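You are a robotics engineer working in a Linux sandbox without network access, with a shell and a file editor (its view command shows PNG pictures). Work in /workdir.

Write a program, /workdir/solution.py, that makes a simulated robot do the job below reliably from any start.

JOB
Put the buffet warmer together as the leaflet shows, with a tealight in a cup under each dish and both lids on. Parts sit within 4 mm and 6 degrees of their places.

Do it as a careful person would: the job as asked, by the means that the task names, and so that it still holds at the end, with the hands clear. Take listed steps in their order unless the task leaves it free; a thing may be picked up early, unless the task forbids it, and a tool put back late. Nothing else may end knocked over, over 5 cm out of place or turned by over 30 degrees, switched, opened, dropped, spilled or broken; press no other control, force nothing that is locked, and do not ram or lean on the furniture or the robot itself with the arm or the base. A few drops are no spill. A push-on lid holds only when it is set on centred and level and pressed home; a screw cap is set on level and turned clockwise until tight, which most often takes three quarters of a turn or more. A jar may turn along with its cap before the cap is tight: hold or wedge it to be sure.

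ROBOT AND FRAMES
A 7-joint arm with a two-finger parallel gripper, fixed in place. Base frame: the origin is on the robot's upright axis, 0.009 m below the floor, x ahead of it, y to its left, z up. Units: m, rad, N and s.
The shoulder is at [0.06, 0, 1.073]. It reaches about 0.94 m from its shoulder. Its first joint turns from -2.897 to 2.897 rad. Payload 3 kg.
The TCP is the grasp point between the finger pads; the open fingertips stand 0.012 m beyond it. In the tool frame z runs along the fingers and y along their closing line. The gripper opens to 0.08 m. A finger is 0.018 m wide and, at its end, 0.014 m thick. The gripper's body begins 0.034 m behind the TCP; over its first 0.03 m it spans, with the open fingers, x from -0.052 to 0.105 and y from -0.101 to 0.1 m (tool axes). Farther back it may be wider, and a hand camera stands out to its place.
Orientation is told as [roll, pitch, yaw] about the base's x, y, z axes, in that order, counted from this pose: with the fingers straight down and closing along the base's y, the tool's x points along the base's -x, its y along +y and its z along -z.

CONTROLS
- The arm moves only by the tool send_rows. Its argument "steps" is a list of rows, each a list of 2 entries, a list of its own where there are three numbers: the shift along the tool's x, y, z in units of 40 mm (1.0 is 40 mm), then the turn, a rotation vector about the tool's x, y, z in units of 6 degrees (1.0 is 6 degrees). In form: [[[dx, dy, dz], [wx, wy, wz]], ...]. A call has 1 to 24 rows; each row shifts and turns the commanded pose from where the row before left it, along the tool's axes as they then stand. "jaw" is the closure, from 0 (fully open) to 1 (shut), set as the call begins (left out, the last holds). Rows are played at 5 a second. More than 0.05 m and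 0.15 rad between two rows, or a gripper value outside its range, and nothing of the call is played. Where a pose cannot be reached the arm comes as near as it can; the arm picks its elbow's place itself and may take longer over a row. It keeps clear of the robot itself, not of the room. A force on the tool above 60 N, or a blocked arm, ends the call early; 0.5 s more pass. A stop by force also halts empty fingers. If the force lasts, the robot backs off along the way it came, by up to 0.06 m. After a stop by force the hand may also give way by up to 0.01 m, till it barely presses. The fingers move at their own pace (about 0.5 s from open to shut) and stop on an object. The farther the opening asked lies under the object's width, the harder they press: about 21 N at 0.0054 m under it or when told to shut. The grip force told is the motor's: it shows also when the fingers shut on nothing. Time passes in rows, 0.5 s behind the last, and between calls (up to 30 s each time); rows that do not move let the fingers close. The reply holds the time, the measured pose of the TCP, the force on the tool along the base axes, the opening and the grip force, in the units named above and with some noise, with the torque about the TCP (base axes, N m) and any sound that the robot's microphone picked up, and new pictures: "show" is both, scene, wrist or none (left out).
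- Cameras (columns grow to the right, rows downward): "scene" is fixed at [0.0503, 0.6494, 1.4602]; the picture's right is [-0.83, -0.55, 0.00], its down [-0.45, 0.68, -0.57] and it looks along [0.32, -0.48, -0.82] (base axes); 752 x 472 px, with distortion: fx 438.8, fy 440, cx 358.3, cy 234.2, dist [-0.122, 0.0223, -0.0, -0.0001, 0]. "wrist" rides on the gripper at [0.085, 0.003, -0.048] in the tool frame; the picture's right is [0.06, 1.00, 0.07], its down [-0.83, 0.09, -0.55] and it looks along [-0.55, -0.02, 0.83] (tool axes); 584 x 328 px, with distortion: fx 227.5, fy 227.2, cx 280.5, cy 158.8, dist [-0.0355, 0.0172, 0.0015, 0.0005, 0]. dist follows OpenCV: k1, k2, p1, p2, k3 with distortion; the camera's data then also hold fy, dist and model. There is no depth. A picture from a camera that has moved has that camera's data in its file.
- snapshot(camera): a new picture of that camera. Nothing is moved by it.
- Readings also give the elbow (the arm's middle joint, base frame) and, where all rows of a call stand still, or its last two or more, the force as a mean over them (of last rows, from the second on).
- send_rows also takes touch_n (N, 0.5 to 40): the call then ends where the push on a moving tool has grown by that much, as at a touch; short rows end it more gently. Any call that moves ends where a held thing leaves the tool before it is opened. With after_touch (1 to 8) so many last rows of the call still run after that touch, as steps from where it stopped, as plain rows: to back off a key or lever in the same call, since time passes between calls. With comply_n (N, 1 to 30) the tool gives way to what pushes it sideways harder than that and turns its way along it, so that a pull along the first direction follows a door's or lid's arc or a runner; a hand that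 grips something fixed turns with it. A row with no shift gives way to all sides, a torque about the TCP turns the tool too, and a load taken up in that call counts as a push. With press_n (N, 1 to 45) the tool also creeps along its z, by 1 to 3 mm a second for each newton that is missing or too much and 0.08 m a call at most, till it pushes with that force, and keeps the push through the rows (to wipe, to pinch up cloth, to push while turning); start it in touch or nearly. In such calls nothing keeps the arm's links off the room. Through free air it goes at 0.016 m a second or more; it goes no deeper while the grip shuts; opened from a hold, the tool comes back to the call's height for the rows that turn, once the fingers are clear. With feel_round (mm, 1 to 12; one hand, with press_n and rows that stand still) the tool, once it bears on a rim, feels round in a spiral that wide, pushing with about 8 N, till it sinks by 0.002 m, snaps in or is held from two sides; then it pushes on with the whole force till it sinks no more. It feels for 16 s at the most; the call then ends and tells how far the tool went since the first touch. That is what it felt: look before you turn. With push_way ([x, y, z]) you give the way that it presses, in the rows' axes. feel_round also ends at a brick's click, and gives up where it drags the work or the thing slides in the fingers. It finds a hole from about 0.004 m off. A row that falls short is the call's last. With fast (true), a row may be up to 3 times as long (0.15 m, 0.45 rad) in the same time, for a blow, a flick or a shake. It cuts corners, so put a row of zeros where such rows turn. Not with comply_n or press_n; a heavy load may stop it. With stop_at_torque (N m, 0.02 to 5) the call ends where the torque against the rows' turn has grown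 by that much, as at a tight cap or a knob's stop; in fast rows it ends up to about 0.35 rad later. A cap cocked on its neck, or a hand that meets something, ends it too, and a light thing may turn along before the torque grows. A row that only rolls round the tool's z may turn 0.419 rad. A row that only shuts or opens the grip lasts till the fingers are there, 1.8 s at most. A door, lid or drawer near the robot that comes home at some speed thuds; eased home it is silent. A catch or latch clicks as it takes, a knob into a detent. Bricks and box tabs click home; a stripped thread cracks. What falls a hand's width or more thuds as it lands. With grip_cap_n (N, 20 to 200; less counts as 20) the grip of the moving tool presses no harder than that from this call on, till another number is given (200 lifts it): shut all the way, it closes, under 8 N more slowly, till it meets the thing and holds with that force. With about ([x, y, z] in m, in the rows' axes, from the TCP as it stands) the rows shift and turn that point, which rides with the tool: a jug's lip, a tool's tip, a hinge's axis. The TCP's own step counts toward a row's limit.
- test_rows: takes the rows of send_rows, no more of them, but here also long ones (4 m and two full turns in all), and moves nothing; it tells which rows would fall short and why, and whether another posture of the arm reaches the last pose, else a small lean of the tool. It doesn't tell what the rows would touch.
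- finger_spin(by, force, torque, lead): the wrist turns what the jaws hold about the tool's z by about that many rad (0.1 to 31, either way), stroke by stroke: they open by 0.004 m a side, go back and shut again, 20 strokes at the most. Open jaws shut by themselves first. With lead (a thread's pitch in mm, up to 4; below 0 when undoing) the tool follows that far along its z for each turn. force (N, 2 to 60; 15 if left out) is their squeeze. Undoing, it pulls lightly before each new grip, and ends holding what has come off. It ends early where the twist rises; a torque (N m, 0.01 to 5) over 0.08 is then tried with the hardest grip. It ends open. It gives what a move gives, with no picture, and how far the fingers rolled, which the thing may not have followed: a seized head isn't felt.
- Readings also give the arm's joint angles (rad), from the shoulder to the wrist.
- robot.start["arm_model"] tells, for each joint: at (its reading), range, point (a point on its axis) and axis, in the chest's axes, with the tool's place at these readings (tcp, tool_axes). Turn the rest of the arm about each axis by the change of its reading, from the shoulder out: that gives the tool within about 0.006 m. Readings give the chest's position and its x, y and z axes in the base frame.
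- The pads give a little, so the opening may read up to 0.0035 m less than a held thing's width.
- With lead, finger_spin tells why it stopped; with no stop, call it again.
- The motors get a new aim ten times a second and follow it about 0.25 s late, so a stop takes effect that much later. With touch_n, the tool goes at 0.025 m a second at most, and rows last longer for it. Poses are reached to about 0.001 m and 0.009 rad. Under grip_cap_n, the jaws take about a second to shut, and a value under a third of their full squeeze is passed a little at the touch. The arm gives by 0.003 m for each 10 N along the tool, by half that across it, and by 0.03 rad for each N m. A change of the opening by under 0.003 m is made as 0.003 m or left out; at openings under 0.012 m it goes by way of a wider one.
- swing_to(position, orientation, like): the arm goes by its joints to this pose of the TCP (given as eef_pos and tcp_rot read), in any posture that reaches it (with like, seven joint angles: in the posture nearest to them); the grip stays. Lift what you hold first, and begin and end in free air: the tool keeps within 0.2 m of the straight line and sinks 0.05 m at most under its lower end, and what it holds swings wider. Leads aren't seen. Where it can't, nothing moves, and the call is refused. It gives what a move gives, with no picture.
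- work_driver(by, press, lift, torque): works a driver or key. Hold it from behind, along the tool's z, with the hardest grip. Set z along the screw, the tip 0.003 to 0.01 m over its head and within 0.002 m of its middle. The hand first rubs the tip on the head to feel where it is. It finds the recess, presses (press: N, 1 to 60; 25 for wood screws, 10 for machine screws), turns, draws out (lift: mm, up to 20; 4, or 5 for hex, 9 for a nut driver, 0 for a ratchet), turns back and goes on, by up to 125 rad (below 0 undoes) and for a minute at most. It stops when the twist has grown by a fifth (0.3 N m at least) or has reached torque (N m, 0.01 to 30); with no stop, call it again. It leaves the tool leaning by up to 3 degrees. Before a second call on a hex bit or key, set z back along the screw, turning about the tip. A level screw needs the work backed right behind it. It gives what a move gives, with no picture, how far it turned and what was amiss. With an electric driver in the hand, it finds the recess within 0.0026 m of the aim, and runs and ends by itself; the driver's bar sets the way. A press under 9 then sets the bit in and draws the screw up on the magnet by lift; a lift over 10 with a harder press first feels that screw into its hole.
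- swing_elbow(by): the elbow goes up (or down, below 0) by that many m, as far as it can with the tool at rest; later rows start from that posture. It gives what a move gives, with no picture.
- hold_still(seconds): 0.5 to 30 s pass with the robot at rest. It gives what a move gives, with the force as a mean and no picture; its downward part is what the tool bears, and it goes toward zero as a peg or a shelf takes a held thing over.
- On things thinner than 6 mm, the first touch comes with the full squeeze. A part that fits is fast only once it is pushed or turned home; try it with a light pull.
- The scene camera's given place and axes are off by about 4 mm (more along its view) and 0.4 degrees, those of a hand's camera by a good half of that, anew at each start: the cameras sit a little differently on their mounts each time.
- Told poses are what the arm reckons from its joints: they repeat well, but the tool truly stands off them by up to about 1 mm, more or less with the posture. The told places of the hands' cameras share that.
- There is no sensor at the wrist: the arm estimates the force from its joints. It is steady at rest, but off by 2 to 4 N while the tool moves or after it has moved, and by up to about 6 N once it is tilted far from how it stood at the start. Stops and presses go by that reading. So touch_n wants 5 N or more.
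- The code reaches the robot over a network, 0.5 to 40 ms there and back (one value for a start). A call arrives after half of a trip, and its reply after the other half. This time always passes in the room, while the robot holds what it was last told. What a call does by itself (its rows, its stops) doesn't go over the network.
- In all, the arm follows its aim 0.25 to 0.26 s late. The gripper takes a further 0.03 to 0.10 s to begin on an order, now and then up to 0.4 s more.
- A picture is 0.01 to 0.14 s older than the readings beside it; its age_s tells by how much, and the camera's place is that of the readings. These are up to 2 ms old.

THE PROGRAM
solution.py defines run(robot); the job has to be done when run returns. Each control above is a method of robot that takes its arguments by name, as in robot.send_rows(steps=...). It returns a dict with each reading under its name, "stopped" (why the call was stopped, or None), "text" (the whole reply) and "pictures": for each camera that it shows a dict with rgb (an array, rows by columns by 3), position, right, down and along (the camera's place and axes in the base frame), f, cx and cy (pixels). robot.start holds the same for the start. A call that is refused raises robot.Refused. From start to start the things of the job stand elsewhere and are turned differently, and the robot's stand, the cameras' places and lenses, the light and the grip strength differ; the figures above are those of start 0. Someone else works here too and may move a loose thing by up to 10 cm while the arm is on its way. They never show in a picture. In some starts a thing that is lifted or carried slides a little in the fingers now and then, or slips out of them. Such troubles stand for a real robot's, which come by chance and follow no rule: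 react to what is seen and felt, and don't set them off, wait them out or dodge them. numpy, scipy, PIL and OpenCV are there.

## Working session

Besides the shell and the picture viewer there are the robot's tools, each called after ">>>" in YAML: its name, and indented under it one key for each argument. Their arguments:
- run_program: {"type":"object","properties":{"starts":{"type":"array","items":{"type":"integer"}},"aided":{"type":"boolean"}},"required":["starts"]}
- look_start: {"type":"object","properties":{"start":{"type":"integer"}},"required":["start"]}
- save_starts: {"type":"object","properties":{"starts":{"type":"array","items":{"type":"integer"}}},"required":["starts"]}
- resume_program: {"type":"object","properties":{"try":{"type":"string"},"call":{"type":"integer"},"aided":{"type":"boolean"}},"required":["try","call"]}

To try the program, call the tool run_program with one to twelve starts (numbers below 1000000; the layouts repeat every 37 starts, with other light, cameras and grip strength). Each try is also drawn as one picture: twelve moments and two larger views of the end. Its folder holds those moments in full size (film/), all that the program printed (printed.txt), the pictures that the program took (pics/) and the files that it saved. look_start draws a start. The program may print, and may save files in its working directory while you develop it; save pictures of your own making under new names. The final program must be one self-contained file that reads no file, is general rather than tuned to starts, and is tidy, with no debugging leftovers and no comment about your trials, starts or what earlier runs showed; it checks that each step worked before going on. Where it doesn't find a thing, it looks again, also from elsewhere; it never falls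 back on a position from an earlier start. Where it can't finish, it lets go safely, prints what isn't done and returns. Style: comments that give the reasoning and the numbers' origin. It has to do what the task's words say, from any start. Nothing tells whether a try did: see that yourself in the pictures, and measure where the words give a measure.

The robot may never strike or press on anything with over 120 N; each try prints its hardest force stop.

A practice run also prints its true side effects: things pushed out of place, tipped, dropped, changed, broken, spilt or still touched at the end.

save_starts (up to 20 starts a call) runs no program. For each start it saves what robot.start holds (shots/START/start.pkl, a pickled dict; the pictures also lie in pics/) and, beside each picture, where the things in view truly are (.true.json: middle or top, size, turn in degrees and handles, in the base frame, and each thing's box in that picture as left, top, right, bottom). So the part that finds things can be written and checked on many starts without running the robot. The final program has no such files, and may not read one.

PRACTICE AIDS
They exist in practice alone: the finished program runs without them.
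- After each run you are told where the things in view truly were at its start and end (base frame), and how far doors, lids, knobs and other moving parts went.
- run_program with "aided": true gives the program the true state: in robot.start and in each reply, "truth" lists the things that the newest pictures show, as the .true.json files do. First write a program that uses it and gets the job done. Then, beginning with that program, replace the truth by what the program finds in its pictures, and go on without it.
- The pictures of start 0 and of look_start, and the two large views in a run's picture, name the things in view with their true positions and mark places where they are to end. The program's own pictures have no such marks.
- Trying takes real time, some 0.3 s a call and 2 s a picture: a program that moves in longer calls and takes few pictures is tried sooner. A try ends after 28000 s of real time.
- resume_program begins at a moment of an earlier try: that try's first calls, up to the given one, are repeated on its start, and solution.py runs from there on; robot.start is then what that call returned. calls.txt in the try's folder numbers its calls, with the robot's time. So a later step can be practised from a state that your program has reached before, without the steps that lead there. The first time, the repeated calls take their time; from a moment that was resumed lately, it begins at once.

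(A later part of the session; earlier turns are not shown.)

```bash
cd /workdir/dev; ls; wc -l src/*; cat build.sh; cat src/30_search.py
```

```text
build.sh
crops.py
dims.py
ev.py
explib.py
faces.pkl
h_all.py
h_drag.py
h_layby.py
h_light.py
h_one.py
h_panel.py
h_regrip.py
hist.py
lib.py
mkresume.py
montage.py
nt.sh
ref.pkl
show.py
slides.py
src
sub.py
t1.py
t10.py
t10b.py
t11.py
t12.py
t13.py
t14.py
t15.py
t16.py
t17.py
t18.py
t19.py
t2.py
t20.py
t21.py
t22.py
t23.py
t24.py
t25.py
t26.py
t27.py
t28.py
t29.py
t3.py
t30.py
t31.py
t32.py
t33.py
t34.py
t35.py
t36.py
t37.py
t38.py
t39.py
t4.py
t40.py
t41.py
t42.py
t43.py
t44.py
t45.py
t46.py
t47.py
t48.py
t49.py
t5.py
t50.py
t51.py
t52.py
t6.py
t7.py
t8.py
t9.py
v1.py
v2.py
v3.py
vis.py
x_common.py
x_fresh.py
x_hold.py
x_log.py
x_man.py
x_resume.py
x_survey.py
    97 src/00_head.py
   307 src/10_shapes.py
   293 src/20_vision.py
    99 src/30_search.py
   192 src/40_arm.py
   332 src/50_plan.py
   321 src/60_scene.py
   450 src/70_job.py
  2091 total
#!/bin/bash
# usage: build.sh [extra files]
cd /workdir/dev; cat src/*.py "$@" > ../solution.py; python3 -m py_compile ../solution.py && wc -l ../solution.py
# --------------------------------------------------------------- searching

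class Volume:
    """What several views say about the space over a rectangle, in level layers of square cells.

    An edge that truly lies in a layer falls on the same cells from every view and adds up;
    edges at other heights are smeared out.
    """

    def __init__(self, views, middle, half, cell=3 * MM):
        self.views, self.middle, self.cell = views, middle, cell
        xs, ys = (np.arange(-h, h, cell) for h in half)
        self.grid = middle @ np.dstack([*np.meshgrid(xs, ys), np.zeros((len(ys), len(xs)))])
        self.layers = {}

    def layer(self, k):
        if k not in self.layers:
            total, seen = 0, 0
            for view in self.views:
                pixels = view.project(self.grid + k * self.cell * Z).astype(np.float32)
                cues = view.sample(pixels, view.cues)
                edge = cues[..., 0] + 1j * cues[..., 1]
                # A slope s in the picture is the slope a*s + b*conj(s) in the layer.
                by_y, by_x = np.gradient(pixels[..., 0] + 1j * pixels[..., 1])
                a, b = by_x.conj() + 1j * by_y.conj(), by_x + 1j * by_y
                level = a * a * edge + 2 * a * b * np.abs(edge) + b * b * edge.conj()
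                level *= np.abs(edge) / (np.abs(level) + 1e-9)
                inside = view.inside(pixels)
                total += np.stack([level.real, level.imag, cues[..., 2]]) * inside
                seen += inside.astype(np.float32)
            self.layers[k] = total / (seen + 0.5)
        return self.layers[k]

    def template(self, shape, scale, R):
        """Cells (counted from under the part's middle), cues and weights that a part turned by R shows."""
        R = self.middle.R.T @ R
        edges, skin = shape.edges[shape.edges[:, 13] != CLOSE_UP], shape.skin @ R.T * scale
        foot = np.r_[skin[:, :2].mean(0), skin[:, 2].min()]
        upper = (np.abs(edges[:, 3:6] @ R[2]) < 0.6) & ((edges[:, 6:9] + edges[:, 9:12]) @ R[2] > 0.3)
        edges = edges[upper][::max(1, upper.sum() // 48)]
        along = edges[:, 3:6] @ (R[0] + 1j * R[1])
        weight = -along ** 2 / np.abs(along) ** 2 / len(edges)
        for cue, points, weights in ((0, edges[:, :3], weight.real), (1, edges[:, :3], weight.imag),
                                     (2, shape.dark, np.full(len(shape.dark), 0.4 / max(1, len(shape.dark))))):
            for cell, w in zip(np.rint((points @ R.T * scale - foot) / self.cell).astype(int), weights):
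                if abs(w) * len(edges) > 0.2:
                    yield cell, cue, w

    def candidates(self, name, scale, turns, heights, count):
        """The best places for a part whose lowest point is at one of these heights over the middle."""
        shape, (rows, columns) = SHAPES[name], self.grid.shape[:2]
        best = np.full((rows, columns), -1, np.float32)
        choice = np.zeros((rows, columns, 2), int)
        for t, R in enumerate(turns):
            terms = [(dz, cue, w, np.s_[max(0, -dy):rows - max(0, dy), max(0, -dx):columns - max(0, dx)],
                      np.s_[max(0, dy):rows - max(0, -dy), max(0, dx):columns - max(0, -dx)])
                     for (dx, dy, dz), cue, w in self.template(shape, scale, R)]
            for k in np.unique(np.rint(np.array(heights) / self.cell).astype(int)):
                score = np.zeros_like(best)
                for dz, cue, w, to, source in terms:
                    cv2.scaleAdd(self.layer(k + dz)[cue][source], w, score[to], score[to])
                choice[score > best] = t, k
                np.maximum(best, score, out=best)
        peaks = np.argwhere(best == ndimage.maximum_filter(best, 7))
        found = []
        for row, column in peaks[np.argsort(-best[tuple(peaks.T)])[:count]]:
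            t, k = choice[row, column]
            skin = shape.skin @ turns[t].T * scale
            foot = np.r_[skin[:, :2].mean(0), skin[:, 2].min()]
            pose = Pose(self.grid[row, column] + k * self.cell * Z - foot, turns[t])
            found.append((best[row, column], Part(name, pose, scale)))
        return found


def best_match(candidates, views, others, doubt, least):
    """Fit the candidates and return the best whose support, and its mean with the score, exceed the least."""
    best, merit = None, least
    for score, part in candidates:
        fit([part], views, others, doubt, (9, 7, 5, 4, 3, 2))
        share = support(part, views, others) or 0
        if share > least and (score + share) / 2 > merit:
            best, merit = part, (score + share) / 2
    return best


def stances(name, lean=0.0, rest=(0, 0, 0), cell=3 * MM):
    """Turns of a part that leans by this angle from standing, or from lying turned over by `rest`.

    They are so closely spaced that one of them has the outline right to about a cell.
    """
    shape = SHAPES[name]
    lying, rest = any(rest), turn(rest)
    outline = (shape.skin @ rest.T)[:, :2]
    step = 1.5 * cell / norm(outline - outline.mean(0)).max()
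    yaws = np.arange(0, 2 * np.pi if lying else shape.period, step) if shape.period else [0]
    # From above, a wrong lean shows only half as much as a wrong yaw.
    ways = 1 + int(2 * np.pi * np.sin(lean) / max(step, 0.12))
    return [turn(lean * heading(2 * np.pi * k / ways)) @ turn(yaw * Z) @ rest for k in range(ways) for yaw in yaws]
```

```bash
cd /workdir/dev; cat src/00_head.py src/10_shapes.py; cat t52.py
```

```text
"""Put the buffet warmer together in the order that its leaflet shows.

The base stays where it stands. Onto it go the two burner cups, the tealights,
the side panels, the top frame, the dishes and the lids.

The fits leave about a millimetre of play, so every part is located by fitting a
model of its edges to pictures of the hand camera, whose mounting is calibrated
on the base first. A part is looked at again just before it is gripped, in the
hand just before it is set down, and once more after it has been let go.
"""
from collections import namedtuple
from functools import cached_property
from itertools import islice, product

import cv2
import numpy as np
from scipy import ndimage
from scipy.linalg import eigh
from scipy.spatial import ConvexHull, cKDTree
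from scipy.spatial.transform import Rotation

MM = 0.001
X, Y, Z = np.eye(3)


# ---------------------------------------------------------------- geometry

def unit(v):
    v = np.asarray(v, float)
    return v / (np.linalg.norm(v, axis=-1, keepdims=True) + 1e-12)


def norm(v):
    return np.linalg.norm(v, axis=-1)


def turn(rotvec):
    return cv2.Rodrigues(np.array(rotvec, float))[0]


def rotvec(matrix):
    return Rotation.from_matrix(matrix).as_rotvec()


def wrap(angle, period=2 * np.pi):
    return (angle + period / 2) % period - period / 2


def bearing(v):
    return float(np.arctan2(v[1], v[0]))


def heading(angle):
    return np.array([np.cos(angle), np.sin(angle), 0.0])


class Pose:
    """A rigid placement: `pose @ pose` chains, `pose @ points` maps points."""

    def __init__(self, p=(0, 0, 0), R=np.eye(3)):
        self.p = np.array(p, float)
        self.R = np.array(R, float)

    def __matmul__(self, other):
        if isinstance(other, Pose):
            R = self.R @ other.R
            # One Newton step toward a true rotation keeps rounding errors from building up.
            return Pose(self.p + self.R @ other.p, 1.5 * R - 0.5 * R @ R.T @ R)
        return np.asarray(other, float) @ self.R.T + self.p

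    def inv(self):
        return Pose(-self.p @ self.R, self.R.T)

    def shifted(self, by):
        return Pose(self.p + by, self.R)

    def turned(self, by, about=None):
        about = self.p if about is None else about
        R = turn(by)
        return Pose(about + R @ (self.p - about), R @ self.R)

    def at_height(self, z):
        return Pose((*self.p[:2], z), self.R)

    @property
    def yaw(self):
        return bearing(self.R[:, 0])

    @property
    def tilt(self):
        return float(np.arccos(np.clip(self.R[2, 2], -1, 1)))


def upright(p, yaw=0.0):
    return Pose(p, turn(yaw * Z))


# ------------------------------------------------------------------- parts
BASE_HALF = [134.5, 67.6, 7.6, 1.5]
RING = [57, 25.8, 29.1, 12.4]
CHANNEL = [122, 5.8, 65, 26.2]
MOUTH = [3.1, 61.1]
FRAME_HALF = [140, 70, 2]
OPENING = [57, 45.3, 53.8]
SLOT = [122, 34, 2.7, 12.5]
HANDLE = [136.2, 3.3, 19.4, 28.5]
PANEL = [59.85, 1.5, 97.5, 2]
TAB = [34, 10.8, 108.4, 3.4]
FLANGE = [54.1, 62.6, 22, 49.2]
BOWL = [44.9, 53.4, 13]
BOWL_FOOT = [37.7, 45.5, 7]
LID = [52.15, 60.6, 20.2, 8.5]
SKIRT = [43, 51.5, 12]
KNOB = [11.5, 19, 32.2, 1.2]
CUP = [24, 21, 15.2, 23.9]
LIGHT = [18.75, 23.4]
BOARD_HALF = [85, 125, 8]
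HOLDERS_TOP = (0, 75, 24)
LEAFLET = [210, 136, 264]


def rounded(half_x, half_y, radius=0.0, at=(0, 0), facets=6):
    """Counter-clockwise outline of a rectangle with rounded corners, or a circle."""
    points = []
    for k, (sx, sy) in enumerate(((1, 1), (-1, 1), (-1, -1), (1, -1))):
        for a in (k + np.linspace(0, 1, facets + 1)) * np.pi / 2:
            points.append((sx * (half_x - radius) + radius * np.cos(a),
                           sy * (half_y - radius) + radius * np.sin(a)))
    points = np.array(points) + at
    return points[norm(points - np.roll(points, 1, 0)) > 1e-6]


def circle(radius, at=(0, 0), facets=8):
    """The corners lie a little outside, so that the facets' middles are on the circle."""
    radius = radius / np.cos(np.pi / 4 / facets)
    return rounded(radius, radius, radius, at, facets)


def at_height(outline, z):
    return np.column_stack([outline, np.full(len(outline), float(z))])


def lattice(xs, ys, zs):
    return np.stack(np.meshgrid(xs, ys, zs), -1).reshape(-1, 3) * MM


# An edge shows whenever its first face does, only as a silhouette, only in a close-up, or only
# once the part has fallen over.
PLAIN, SILHOUETTE, CLOSE_UP, FALLEN = range(4)


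class Shape:
    """A part's visible edges, its convex solids (what it hides) and its skin (what can be hit).

    An edge sample holds its place, its direction, the normals of the two faces that meet
    there, and `shade`: +1 or -1 where the first face is known to be lighter or darker than
    what lies beyond the edge. Its `kind` tells when it can be seen.
    """

    def __init__(self, name, period):
        self.name = name
        self.period = period        # the part looks the same after this turn; 0 if it is round
        self.edges = np.zeros((0, 14))
        self.planes = np.zeros((0, 4))
        self.first_plane = []
        self.skin = np.zeros((0, 3))
        self.dark = np.zeros((0, 3))    # points on its black paint

    def line(self, a, b, face, side, shade=0, kind=PLAIN, pitch=5.0):
        a, b = np.asarray(a, float), np.asarray(b, float)
        count = max(1, int(round(norm(b - a) / pitch)))
        points = a + (np.arange(count)[:, None] + 0.5) / count * (b - a)
        rest = np.r_[unit(b - a), face, side, shade, kind]
        self.edges = np.vstack([self.edges, np.hstack([points * MM, np.tile(rest, (count, 1))])])
        self.skin = np.vstack([self.skin, points * MM])

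    def loop(self, corners, face=Z, hole=False, **style):
        for a, b in zip(corners, np.roll(corners, -1, 0)):
            side = unit(np.cross(b - a, face))
            self.line(a, b, face, -side if hole else side, **style)

    def wall(self, rings, shade=0):
        """The silhouettes of a body that runs through these outlines, from its foot up."""
        rings = np.array(rings)
        ahead = np.roll(rings, -1, 1)
        faces = unit(np.cross((ahead - rings)[:-1], np.diff(rings, axis=0)))
        axis = unit(rings[-1].mean(0) - rings[0].mean(0))
        caps = np.tile(axis, (1, rings.shape[1], 1))
        bands = np.concatenate([-caps, faces, caps])
        for i in range(len(rings)):
            for j in range(rings.shape[1]):
                self.line(rings[i, j], ahead[i, j], bands[i + 1, j], bands[i, j], shade, SILHOUETTE)
                if i:
                    self.line(rings[i - 1, j], rings[i, j], faces[i - 1, j], faces[i - 1, j - 1],
                              shade, SILHOUETTE)

    def solid(self, *rings):
        planes = ConvexHull(np.vstack(rings) * MM).equations
        self.first_plane.append(len(self.planes))
        self.planes = np.vstack([self.planes, np.unique(planes.round(6), axis=0)])

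    def prism(self, outline, foot, top):
        rings = [at_height(outline, foot), at_height(outline, top)]
        self.solid(*rings)
        return rings


def base_shape():
    shape = Shape("base", np.pi)
    shape.wall(shape.prism(rounded(*BASE_HALF[:2]), BASE_HALF[3], BASE_HALF[2]))
    for end in (-1, 1):
        at = (end * RING[0], 0)
        shape.loop(at_height(circle(RING[1], at), RING[3]), hole=True, shade=1)
        shape.loop(at_height(circle(RING[2], at), RING[3]), shade=1)
        at = (end * CHANNEL[0], 0)
        _, top = shape.prism(rounded(*CHANNEL[1:3], at=at), BASE_HALF[2], CHANNEL[3])
        shape.loop(top)
        shape.loop(at_height(rounded(*MOUTH, at=at), CHANNEL[3]), hole=True, shade=1)
    shape.dark = lattice((-105, -57, 0, 57, 105), (-50, 0, 50), BASE_HALF[2])
    return shape


def frame_shape():
    shape = Shape("frame", np.pi)
    hx, hy, top = FRAME_HALF
    shape.wall([at_height(rounded(hx, hy), z) for z in (0, top)])
    shape.prism(rounded(OPENING[0] - OPENING[1], hy), 0, top)
    inner = OPENING[0] + OPENING[1]
    for end in (-1, 1):
        shape.loop(at_height(rounded(*OPENING[1:], at=(end * OPENING[0], 0)), top), hole=True)
        shape.prism(rounded((hx - inner) / 2, hy, at=(end * (hx + inner) / 2, 0)), 0, top)
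        shape.prism(rounded(hx, (hy - OPENING[2]) / 2, at=(0, end * (hy + OPENING[2]) / 2)), 0, top)
        for side in (-1, 1):
            slot = rounded(*SLOT[2:], at=(end * SLOT[0], side * SLOT[1]))
            shape.loop(at_height(slot, top), hole=True)
        shape.wall(shape.prism(rounded(*HANDLE[1:3], at=(end * HANDLE[0], 0)), top, HANDLE[3]), -1)
    shape.dark = lattice((-HANDLE[0], HANDLE[0]), (-12, 0, 12), HANDLE[3] * 0.6)
    return shape


def panel_shape():
    shape = Shape("panel", np.pi)
    half, thick, top, cut = PANEL
    mid, tab, tip, bevel = TAB

    def faces(outline):
        return [np.array([(x, y, z) for x, z in outline], float) for y in (thick, -thick)]

    def tab_at(x):
        return [(x + tab, top), (x + tab, tip - bevel), (x + tab - bevel, tip),
                (x - tab + bevel, tip), (x - tab, tip - bevel), (x - tab, top)]

    body = [(-half, top), (-half, cut), (cut - half, 0), (half - cut, 0), (half, cut), (half, top)]
    front, back = faces(body + tab_at(mid) + tab_at(-mid))
    shape.wall([front, back], -1)
    shape.edges[shape.edges[:, 2] == 0, 13] = FALLEN    # while it stands, its foot is lost in its shadow
    # A held panel is seen edge-on, and only the creases across its edge tell if it has slid.
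    sides = unit(np.cross(np.roll(front, -1, 0) - front, -Y))
    for k, corner in enumerate(front):
        shape.line(corner * (1, 0.7, 1), corner * (1, -0.7, 1), sides[k], sides[k - 1], 0, CLOSE_UP, 0.7)
    for outline in (body, tab_at(mid), tab_at(-mid)):
        shape.solid(*faces(outline))
    shape.skin = np.vstack([shape.skin, lattice(np.linspace(-half, half, 13), 0, np.linspace(0, top, 11))])
    shape.dark = np.vstack([lattice((-52, -26, 0, 26, 52), 0, (30, 62, 90)), lattice((-mid, mid), 0, top + 5)])
    return shape


def dish_shape():
    shape = Shape("dish", np.pi)
    top = FLANGE[3]
    under, rim = shape.prism(rounded(*FLANGE[:3]), top - 2.3, top)
    shape.loop(rim)
    shape.loop(under[::-1], face=-Z, kind=SILHOUETTE)
    foot, mouth = at_height(rounded(*BOWL_FOOT), 0), at_height(rounded(*BOWL), top)
    shape.loop(mouth, hole=True)
    shape.solid(foot, mouth)
    shape.loop(foot[::-1], face=-Z, kind=SILHOUETTE)
    return shape


def lid_shape():
    shape = Shape("lid", np.pi)
    shape.loop(shape.prism(rounded(*LID[:3]), LID[3] - 1, LID[3])[1])
    radius, foot, top, bevel = KNOB
    rings = [at_height(circle(r, facets=5), z) for r, z in
             ((radius - bevel, foot), (radius, foot + bevel), (radius, top - bevel), (radius - bevel, top))]
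    shape.wall(rings, -1)
    shape.solid(*rings)
    shape.skin = np.vstack([shape.skin, at_height(rounded(*SKIRT), 0) * MM])
    shape.dark = lattice((-5, 5), (-5, 5), top - 3)
    return shape


def cup_shape():
    shape = Shape("cup", 0)
    foot, rim = at_height(circle(CUP[3]), 0), at_height(circle(CUP[0]), CUP[2])
    shape.solid(foot, rim)
    shape.wall([foot, rim])
    shape.loop(foot[::-1], face=-Z)
    shape.loop(rim)
    shape.loop(at_height(circle(CUP[1]), CUP[2]), hole=True)
    return shape


def tealight_shape():
    shape = Shape("tealight", 0)
    foot, top = shape.prism(circle(LIGHT[0]), 0, LIGHT[1])
    shape.wall([foot, top])
    shape.loop(foot[::-1], face=-Z)
    shape.loop(top, shade=1)
    return shape


def board_shape():
    """The panels come on this board, at the end with its four slotted holders."""
    shape = Shape("board", 2 * np.pi)
    foot, top = shape.prism(rounded(*BOARD_HALF[:2]), 0, BOARD_HALF[2])
    shape.loop(top)
    holders = lattice(np.outer((-1, 1), np.arange(28, 53, 6)), np.add.outer((50, 100), (-6, 6)), (16, 24))
    shape.skin = np.vstack([shape.skin, foot * MM, holders])
    return shape


def leaflet_shape():
    """A sheet that leans back on its stand. The hand's camera sees its lower edge and the sides."""
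    shape = Shape("leaflet", 2 * np.pi)
    half, back, top = LEAFLET
    up, face = np.array([0, back, top]), unit((0, -top, back))
    shape.line(-half * X, half * X, Z, -Y)
    for side in (-X, X):
        shape.line(half * side, half * side + up / 2, face, side, shade=1)
    shape.solid([half * side + s * up + d * Y for side in (-X, X) for s in (0, 1) for d in (0, 1)])
    shape.skin = np.array([x * X + s * up for x in np.linspace(-half, half, 29) for s in np.linspace(0, 1, 21)]) * MM
    return shape


def finger_shape():
    """In tool axes, from the pad's face. It only ever hides things."""
    shape = Shape("finger", 0)
    _, root = shape.prism(rounded(9, 7, at=(0, 7)), 12, -4)
    shape.solid(root, at_height(rounded(10, 12, at=(0, 24)), -34))
    return shape


def all_shapes():
    return {s.name: s for s in (base_shape(), frame_shape(), panel_shape(), dish_shape(),
                                lid_shape(), cup_shape(), tealight_shape(), board_shape(),
                                leaflet_shape(), finger_shape())}


SHAPES = all_shapes()


class Part:
    """One thing in the room: its shape, its size relative to that shape and its pose."""

    def __init__(self, name, pose, scale=1.0):
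        self.name = name
        self.shape = SHAPES[name]
        self.pose = pose
        self.scale = scale
        self.seat = None        # where it has been seen to sit in the warmer
        self.doubtful = False   # it was taken only for want of a better match

    def at(self, *local_mm):
        return self.pose @ (np.array(local_mm) * MM * self.scale)

    def moved_to(self, pose):
        return Part(self.name, pose, self.scale)

    def middle(self):
        return self.at(0, 0, self.shape.skin[:, 2].max() / 2 / MM)

    def skin(self):
        return self.pose @ (self.shape.skin * self.scale)

    def foot(self):
        return self.skin()[:, 2].min()

    def top(self):
        return self.skin()[:, 2].max()

    def lies_under(self, others):
        """The share of the part that has one of the others over it."""
        skin = self.skin()
        return np.any([other.blocks(skin, skin + Z, 0) for other in others], 0).mean()

    def blocks(self, starts, ends, margin):
        """Which of these stretches of sight pass through the part, grown by the margin?"""
        into = self.pose.inv()
        normals, offsets = self.shape.planes[:, :3], self.shape.planes[:, 3] * self.scale - margin
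        outside = (into @ starts) @ normals.T + offsets
        rate = ((ends - starts) @ into.R.T) @ normals.T
        rate[np.abs(rate) < 1e-9] = 1e-9
        cross = -outside / rate
        enter = np.maximum.reduceat(np.where(rate < 0, cross, 0), self.shape.first_plane, axis=1)
        leave = np.minimum.reduceat(np.where(rate > 0, cross, 1), self.shape.first_plane, axis=1)
        return (np.minimum(leave, 1) > np.maximum(enter, 0)).any(1)


def is_flat(part):
    return part.name == "panel" and abs(part.pose.R[2, 1]) > 0.9


from t27 import *
for a in sys.argv[1:]:
    run,c=a.split(':'); R,Sc,V,spot,ns=stock(run,int(c),'panel'); t0=time.time()
    Sc.loose=[p for p in Sc.loose if p.name!='panel' or (support(p,V,Sc.parts) or 1)>.55]
    Sc.search_all(Volume(V,upright(spot),(.22,.22)),thorough=True); m=Sc.missing('panel'); Sc.adopt_rest('panel')
    def line(p): 
        t=R.truth(ns[-1],p); return 'err %.0f tilt %.0f/%d sup %.2f weak %.2f'%(norm(p.middle()-t['centre'])*1e3,np.degrees(p.pose.tilt),t['tilt'],support(p,V,Sc.parts) or 0,weakest_support(p,V,Sc.parts))
    print(a,'missing',m,'%.0fs'%(time.time()-t0),[line(p) for p in Sc.loose if p.name=='panel'])
    KIT['panel']=3; Sc.guesses=[]; Sc.adopt=lambda *a:False
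    vol=Volume(V,upright(spot),(.22,.22)); Sc.search('panel',vol,PROPPED[:3],rest=ON_FACE); Sc.search('panel',vol,PROPPED[:2],np.arange(0.015, 0.04, 0.006),ON_FACE); KIT['panel']=2
    print('   false',['%.2f '%g.score+line(g.part) for g in sorted(Sc.guesses,key=lambda g:-g.score-(support(g.part,V,Sc.parts) or 0))[:2]])
```

```bash
cd /workdir/dev; cat src/60_scene.py
```

```text
# ------------------------------------------------------------ keeping track

# Large parts come first, since they hide small ones and rule out look-alikes.
KIT = {"base": 1, "frame": 1, "panel": 2, "dish": 2, "lid": 2, "tealight": 2, "cup": 2}
# How they may lean (rad): with one side up on a board, by about its thickness in their own radius.
LEANS = {"base": (0,), "frame": (0, 0.05), "panel": (0, 0.07), "dish": (0, 0.11), "lid": (0, 0.11),
         "tealight": (0, 0.2, 0.4), "cup": (0, 0.17, 0.33)}
# After a fall, large parts may be propped up on others, and small ones lie any way round.
PROPPED = (0, 0.12, 0.24, 0.36, 0.48)
TUMBLED = np.pi * np.array((0, 14, 7, 1, 13, 2, 12, 6, 8, 5, 9, 3, 11, 4, 10)) / 14
# The turns that lay a panel on its face, and a dish on its rim and the edge of its foot.
ON_FACE, ON_SIDE = np.pi / 2 * X, (1.25 * X, 1.25 * Y)
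ON_TABLE = (0, 0.003, 0.006, 0.009)     # heights of a foot, from the table's up to a board's
USUAL_TABLE = 0.74      # where the search for the table's height begins

# A part that is there shows 0.7 to 0.95 of its edges. Clutter bears out about 0.4.
PLAINLY, FIRMLY, SEEN, GONE = 0.74, 0.65, 0.55, 0.42

# Doubts for `fit`, in level axes along the part: one that is free, one that lies level, and one that can
# only have slid a little. The panels can lean 2.4 degrees, which shifts the frame by 4.5 mm.
FREE = np.repeat([4 * MM, 0.1], 3)
LEVEL = np.array([0.01, 0.01, 0.01, 0.001, 0.001, 0.05])
SLID = np.array([1.5 * MM, 1.5 * MM, 0.05 * MM, 2e-4, 2e-4, 0.01])
SWAYED = np.array([5 * MM, 1.5 * MM, 0.05 * MM, 2e-4, 2e-4, 0.01])
LEANING = np.array([1 * MM, 0.5 * MM, 0.05 * MM, 0.05, 2e-4, 0.005])
IN_SEAT = {**dict.fromkeys(SHAPES, SLID), "panel": LEANING, "frame": SWAYED}

Guess = namedtuple("Guess", "part score views")


class Scene:
    """Knows where the parts are, and moves the camera about to find out."""

    def __init__(self, arm):
        self.arm = arm
        self.mount = Mount(3 * MM, 0.005)
        self.base = None
        self.loose = []
        self.placed = []        # the base, and what has been seen to sit in its seat
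        self.guesses = []       # what the latest search has turned up
        self.fixtures = []      # the panels' board with its holders, and the leaflet
        self.table = USUAL_TABLE
        self.scale = 0.96
        self.slant = 0.0        # added to the yaw of every look, so that a second try sees other sides

    @property
    def parts(self):
        return self.placed + self.loose

    @property
    def large_parts(self):
        return [part for part in self.parts if part.shape.period]

    def others(self, part):
        return [other for other in self.parts if other is not part]

    def missing(self, name):
        return KIT[name] - sum(part.name == name for part in self.parts)

    def picture(self):
        self.arm.play([], 2, show="wrist")
        fingers = [Part("finger", self.arm.pose @ upright(side * self.arm.opening / 2 * Y, yaw))
                   for side, yaw in ((1, 0), (-1, np.pi))]
        return View(self.arm.reply["pictures"]["wrist"], self.mount, fingers)

    def travel(self, goal, held=None):
        """Go up, across and down. A load is carried low, so that it has not far to fall."""
        arm = self.arm
        load = arm.pose.inv() @ held.skin() if held else np.zeros((0, 3))
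        height = Planner(self, held).travel_height(arm.pose, goal, load)
        # The empty hand also stays over anything that may have been moved: panels stand 0.12 m tall.
        height = max(height, 0 if held else self.table + 0.16)
        pace = dict(stride=0.025, twist=0.09) if held else {}
        for pose in (arm.pose, goal):
            arm.go(arm.drawn_in(pose.at_height(max(height, pose.p[2]))), **pace)
            if not held:
                arm.unwind(arm.pose)
        arm.go(goal, touch_n=8)

    def look(self, target, yaw, height=0.19, back=0.5, lean=0.0, over=0.16):
        """A picture from `height` above the target and `back` times that short of it.

        The wish gives way to the arm's reach, and the tool stays `over` the table.
        """
        out = bearing(target - self.arm.shoulder)
        hand = hand_pose(target, out + np.clip(wrap(yaw - out - 0.8) + 0.8 + self.slant, -1.6, 3.2), lean)
        eye = target + height * (Z - back * heading(self.arm.spin(hand)))
        hand = hand.shifted(eye - hand @ self.arm.camera)
        hand = hand.at_height(max(hand.p[2], self.table + over))
        for _ in range(80):
            if self.arm.strain(hand) < 0.5:
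                break
            # The arm works best about 0.6 m from its axis.
            offset = (hand.p - self.arm.shoulder) * (1, 1, 0)
            hand = hand.shifted(0.015 * unit(offset) * np.sign(0.6 - norm(offset)))
        clear = Planner(self).travel_height(hand, hand)
        self.travel(hand.at_height(max(hand.p[2], clear)))
        return self.picture()

    def shift(self, part, motion):
        """Move a part together with all that it carries."""
        part.pose = motion @ part.pose
        for rider in self.placed:
            if rider.seat and rider.seat.carrier is part:
                self.shift(rider, motion)

    def track(self, part, views, doubt=FREE):
        """Follow a part from where it is thought to be. Returns its support, None if it is hidden."""
        pose, share = locate(part, views, self.others(part), doubt)
        # All places are counted from the base, so it takes more to believe that it has moved.
        if share and share > (FIRMLY if part is self.base else SEEN):
            self.shift(part, pose @ part.pose.inv())
        return share

    def confirm(self, part, views, doubt=FREE):
        return (self.track(part, views, doubt) or 0) > SEEN

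    def review(self, views, spot, least=GONE, spared=()):
        """Follow all parts near a spot. Forget and return those whose place is plainly empty."""
        gone = []
        lids = [part for part in self.parts if part.name == "lid"]
        framed = any(part.name == "frame" and part.top() > self.table + 0.1 for part in self.parts)
        for part in self.parts:
            placed = part in self.placed
            # A lid leaves only 2 mm of a dish's rim in sight, and its own edge would pass for that.
            hidden = part.name == "dish" and part.lies_under(lids) > 0.3
            # The frame leaves one long side of the base in sight, along which a fit could wander.
            hidden |= framed and part is self.base
            if norm((part.pose.p - spot)[:2]) < (0.3 if placed else 0.15) and not hidden:
                share = self.track(part, views, IN_SEAT[part.name] if placed else FREE)
                part.doubtful &= (share or 0) <= PLAINLY
                # What is under the frame is dimly seen, but cannot get away.
                caged = framed and placed and part.foot() < self.table + 0.03
                if share is not None and share < least and not caged and part not in spared:
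                    gone.append(part)
        for part in gone:
            self.forget(part)
        return gone

    def forget(self, part):
        for group in (self.placed, self.loose):
            if part in group:
                group.remove(part)
        for rider in [rider for rider in self.placed if rider.seat and rider.seat.carrier is part]:
            self.forget(rider)

    def is_possible(self, part):
        """A part can be neither in the table nor in another part, but for a tealight in a cup."""
        skin, middle = part.skin(), part.middle()[None]
        for other in self.others(part):
            pair = {part.name: part, other.name: other}
            if len(pair) == 1 and norm(other.middle() - middle) < 12 * MM:
                return False
            if set(pair) == {"cup", "tealight"} and pair["tealight"].foot() > pair["cup"].foot() + 2 * MM:
                continue
            if other.blocks(middle, middle, MM):
                return False
            # Dishes and channels count as solid, and a seated panel has a fifth of itself in its channel.
            allowed = 1 if other.name == "dish" else 0.3 if set(pair) == {"base", "panel"} else 0.15
            if other.blocks(skin, skin, -1.5 * MM).mean() > allowed:
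                return False
        return part.foot() > self.table - 5 * MM

    def refine(self, part, views):
        """Fit a guess to the views. Returns whether it is worth keeping."""
        fit([part], views, self.parts, FREE)
        if (support(part, views, self.parts) or 0) < GONE or not self.is_possible(part):
            return False
        # But for its small tabs, a fallen panel looks the same end for end.
        twins = [part.pose.turned(np.pi * part.pose.R[:, 1], part.at(0, 0, length / 2))
                 for length in (PANEL[2], TAB[2]) if is_flat(part)]
        part.pose, _ = locate(part, views, self.parts, FREE, also=twins)
        # A part can lie in so many ways that one would always fit some corner or the edge of a lid.
        covers = [other for other in self.large_parts if other.name != part.name]
        return part.pose.tilt < 0.45 or (weakest_support(part, views, self.parts) > 0.48
                                         and part.lies_under(covers) < 0.3)

    def search(self, name, volume, leans, heights=ON_TABLE, rest=(0, 0, 0)):
        """Guess where the missing parts of a kind are, and take a plain match at once."""
        for lean in leans:
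            if self.missing(name):
                new = volume.candidates(name, self.scale, stances(name, lean, rest), heights, 10)
                new = [Guess(part, score, volume.views) for score, part in new if self.refine(part, volume.views)]
                self.guesses += new
                if self.adopt(new, PLAINLY):
                    self.adopt_rest(name, PLAINLY)

    def adopt(self, guesses, least):
        """Take the best of these guesses, if its support exceeds the least. Returns whether it did."""
        rated = [(support(part, views, self.parts) or 0, score, part) for part, score, views in guesses
                 if part not in self.parts and self.is_possible(part)]
        share, score, part = max(rated, key=lambda entry: sum(entry[:2]), default=(0, 0, None))
        # Clutter may do well by one of the two measures, but not by both.
        if share <= least or score + share < 1.12:
            return False
        part.doubtful = share <= PLAINLY
        self.add(part)
        return True

    def adopt_rest(self, name, least=SEEN):
        """Each find changes what hides the other guesses and what they are seen against."""
        for _ in range(self.missing(name)):
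            self.adopt([guess for guess in self.guesses if guess.part.name == name], least)

    def add(self, part):
        if part.name == "base":
            self.base, self.placed = part, [part]
        else:
            self.loose.append(part)

    def search_all(self, volume, thorough):
        """Search for parts as they come, then in the likeliest ways to end a fall, or in all."""
        for name in KIT:
            self.search(name, volume, LEANS[name])
        self.search("panel", volume, PROPPED if thorough else PROPPED[:2], rest=ON_FACE)
        for rest in ON_SIDE:
            self.search("dish", volume, LEANS["dish"], rest=rest)
        for name in ("tealight", "cup"):
            self.search(name, volume, TUMBLED if thorough else TUMBLED[:3], np.arange(0, 0.04, 0.003))
        if thorough:
            self.search("panel", volume, PROPPED, np.arange(0.015, 0.04, 0.006), ON_FACE)
            self.search("panel", volume, np.arange(0, 0.7, 0.1), np.arange(0, 0.03, 0.006))
            for name in ("frame", "dish", "lid"):
                self.search(name, volume, PROPPED, np.arange(0, 0.135, 0.006))

    def find_fixtures(self, volume):
        """Note what else the hand has to keep clear of. These plain outlines match to 0.75 and more."""
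        self.fixtures = []
        for name, scale, height in (("board", self.scale, 0), ("leaflet", 1, 3 * MM)):
            # Both have their high end away from the robot.
            turns = [R for R in stances(name) if R[:, 1] @ (self.base.pose.p - self.arm.shoulder) > 0]
            found = volume.candidates(name, scale, turns, [height], 15)
            part = best_match(found, volume.views, self.parts, LEVEL * (1, 1, 0.1, 1, 1, 1), FIRMLY)
            self.fixtures += [part] if part else []

    def spot_base(self, view):
        """The rough place of the base, if this view shows it. Height and size cannot be told apart yet."""
        volume = Volume([view], upright(self.arm.shoulder).at_height(USUAL_TABLE), (1, 1), 5 * MM)
        turns, heights = stances("base", cell=5 * MM), (-0.04, -0.02, 0, 0.02, 0.04)
        base = best_match(volume.candidates("base", self.scale, turns, heights, 12), [view], [], LEVEL, SEEN)
        if base:
            ray = base.pose.p - view.pose.p
            yield upright(view.pose.p + ray * (USUAL_TABLE - view.pose.p[2]) / ray[2], base.pose.yaw)

    def base_guesses(self):
        """First from the fixed camera, then from a sweep of the hand's at the shoulder's height."""
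        yield from self.spot_base(View(self.arm.robot.start["pictures"]["scene"], Mount(4 * MM, 0.007)))
        for way in (0.7, 0, -0.7, -1.4, 1.4, 2.1):
            self.travel(hand_pose(self.arm.shoulder + 0.5 * heading(way + self.slant), way + self.slant))
            yield from self.spot_base(self.picture())

    def overview(self, base, over=0.16):
        """Views of the base and of both its sides. Turning and leaning the hand shows how the camera sits."""
        out = bearing(base.p - self.arm.shoulder)
        out += wrap(base.yaw + np.pi / 2 - out, np.pi)
        middle = upright(base.p, out)
        # ahead of the base, to its left, the hand's yaw, the camera's height, the hand's lean
        stations = ((-0.15, 0.36, 3.0, 0.3, 0), (-0.08, 0.36, 0, 0.33, 0), (0, 0.35, -1.5, 0.33, 0),
                    (0, 0, -1.5, 0.25, 0.25), (-0.08, 0, 0, 0.33, 0), (0, 0, 0, 0.27, -0.35),
                    (-0.08, -0.33, 0, 0.33, 0), (0, -0.33, 1.5, 0.33, 0), (-0.1, -0.3, 3.0, 0.3, 0),
                    (-0.05, 0, 3.0, 0.27, 0), (0, 0, 1.5, 0.25, 0.25))
        return [self.look(middle @ (ahead, left, 0), out + yaw, height, 0.5 + 0.7 * lean, lean, over)
                for ahead, left, yaw, height, lean in stations]

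    def corner_views(self):
        """From beyond its two nearest corners, the base shows its ends and a side even under the frame."""
        base = self.base
        corners = [(base.at(x * BASE_HALF[0], y * BASE_HALF[1], 0), bearing(base.pose.R @ (-x, -y, 0)))
                   for x, y in product((-1, 1), repeat=2)]
        corners.sort(key=lambda corner: norm(corner[0] - self.arm.shoulder))
        return [self.look(corner, inward, 0.25) for corner, inward in corners[:2]]

    def whole_table(self, views):
        return Volume(views, upright(self.base.pose.p, self.base.pose.yaw), (0.7, 0.35))

    def survey(self):
        """Find the base, calibrate the camera on it and find the other parts beside it."""
        for guess in self.base_guesses():
            views = self.overview(guess)
            (_, base), = Volume(views, guess, (0.22, 0.16)).candidates(
                "base", self.scale, stances("base"), np.arange(-0.04, 0.04, 0.003), 1)
            fit([base], views, [], LEVEL, (9, 8, 7, 6, 5, 5, 4, 4, 3, 3, 2, 1.5), calibrate=True)
            if (support(base, views, []) or 0) > FIRMLY:
                self.add(base)
                self.table, self.scale = base.pose.p[2], base.scale
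                volume = self.whole_table(views)
                for name in KIT:
                    self.search(name, volume, LEANS[name])
                    self.adopt_rest(name)
                large = self.large_parts
                fit(large, views, self.parts, np.r_[LEVEL, np.tile(FREE, len(large) - 1)], calibrate=True)
                self.table, self.scale = base.pose.p[2], base.scale
                for part in self.parts:
                    part.scale = self.scale
                self.find_fixtures(self.whole_table(views))
                return
            self.mount.error = np.zeros(6)
        raise Setback("the warmer's base is nowhere to be seen")

    def find_missing(self, views, spot):
        """Search near the spot, and if need be look over the whole table."""
        self.guesses = []
        self.search_all(Volume(views, upright(spot), (0.22, 0.22)), thorough=True)
        if any(map(self.missing, KIT)):
            self.search_all(self.whole_table(views + self.overview(self.base.pose, 0.23)), thorough=False)
        for name in KIT:
            self.adopt_rest(name)

    def take_stock(self, spot):
        """After a surprise: look all round the spot for whatever has moved."""
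        spot = np.r_[spot[:2], self.table]
        out = bearing(spot - self.arm.shoulder)
        views = [self.look(spot, out + yaw, 0.29, 0.45, over=0.23) for yaw in (-1.5, 0, 1.5, 3.0)]
        self.review(views, spot, SEEN, spared=self.placed)
        # What was never plainly seen may be clutter, and has to win against all other guesses again.
        self.loose = [part for part in self.loose if not part.doubtful]
        self.find_missing(views, spot)
        # What has fallen may hide what is in place, so that is judged only now.
        if self.review(views, spot, SEEN, spared=self.loose):
            self.find_missing(views, spot)
```

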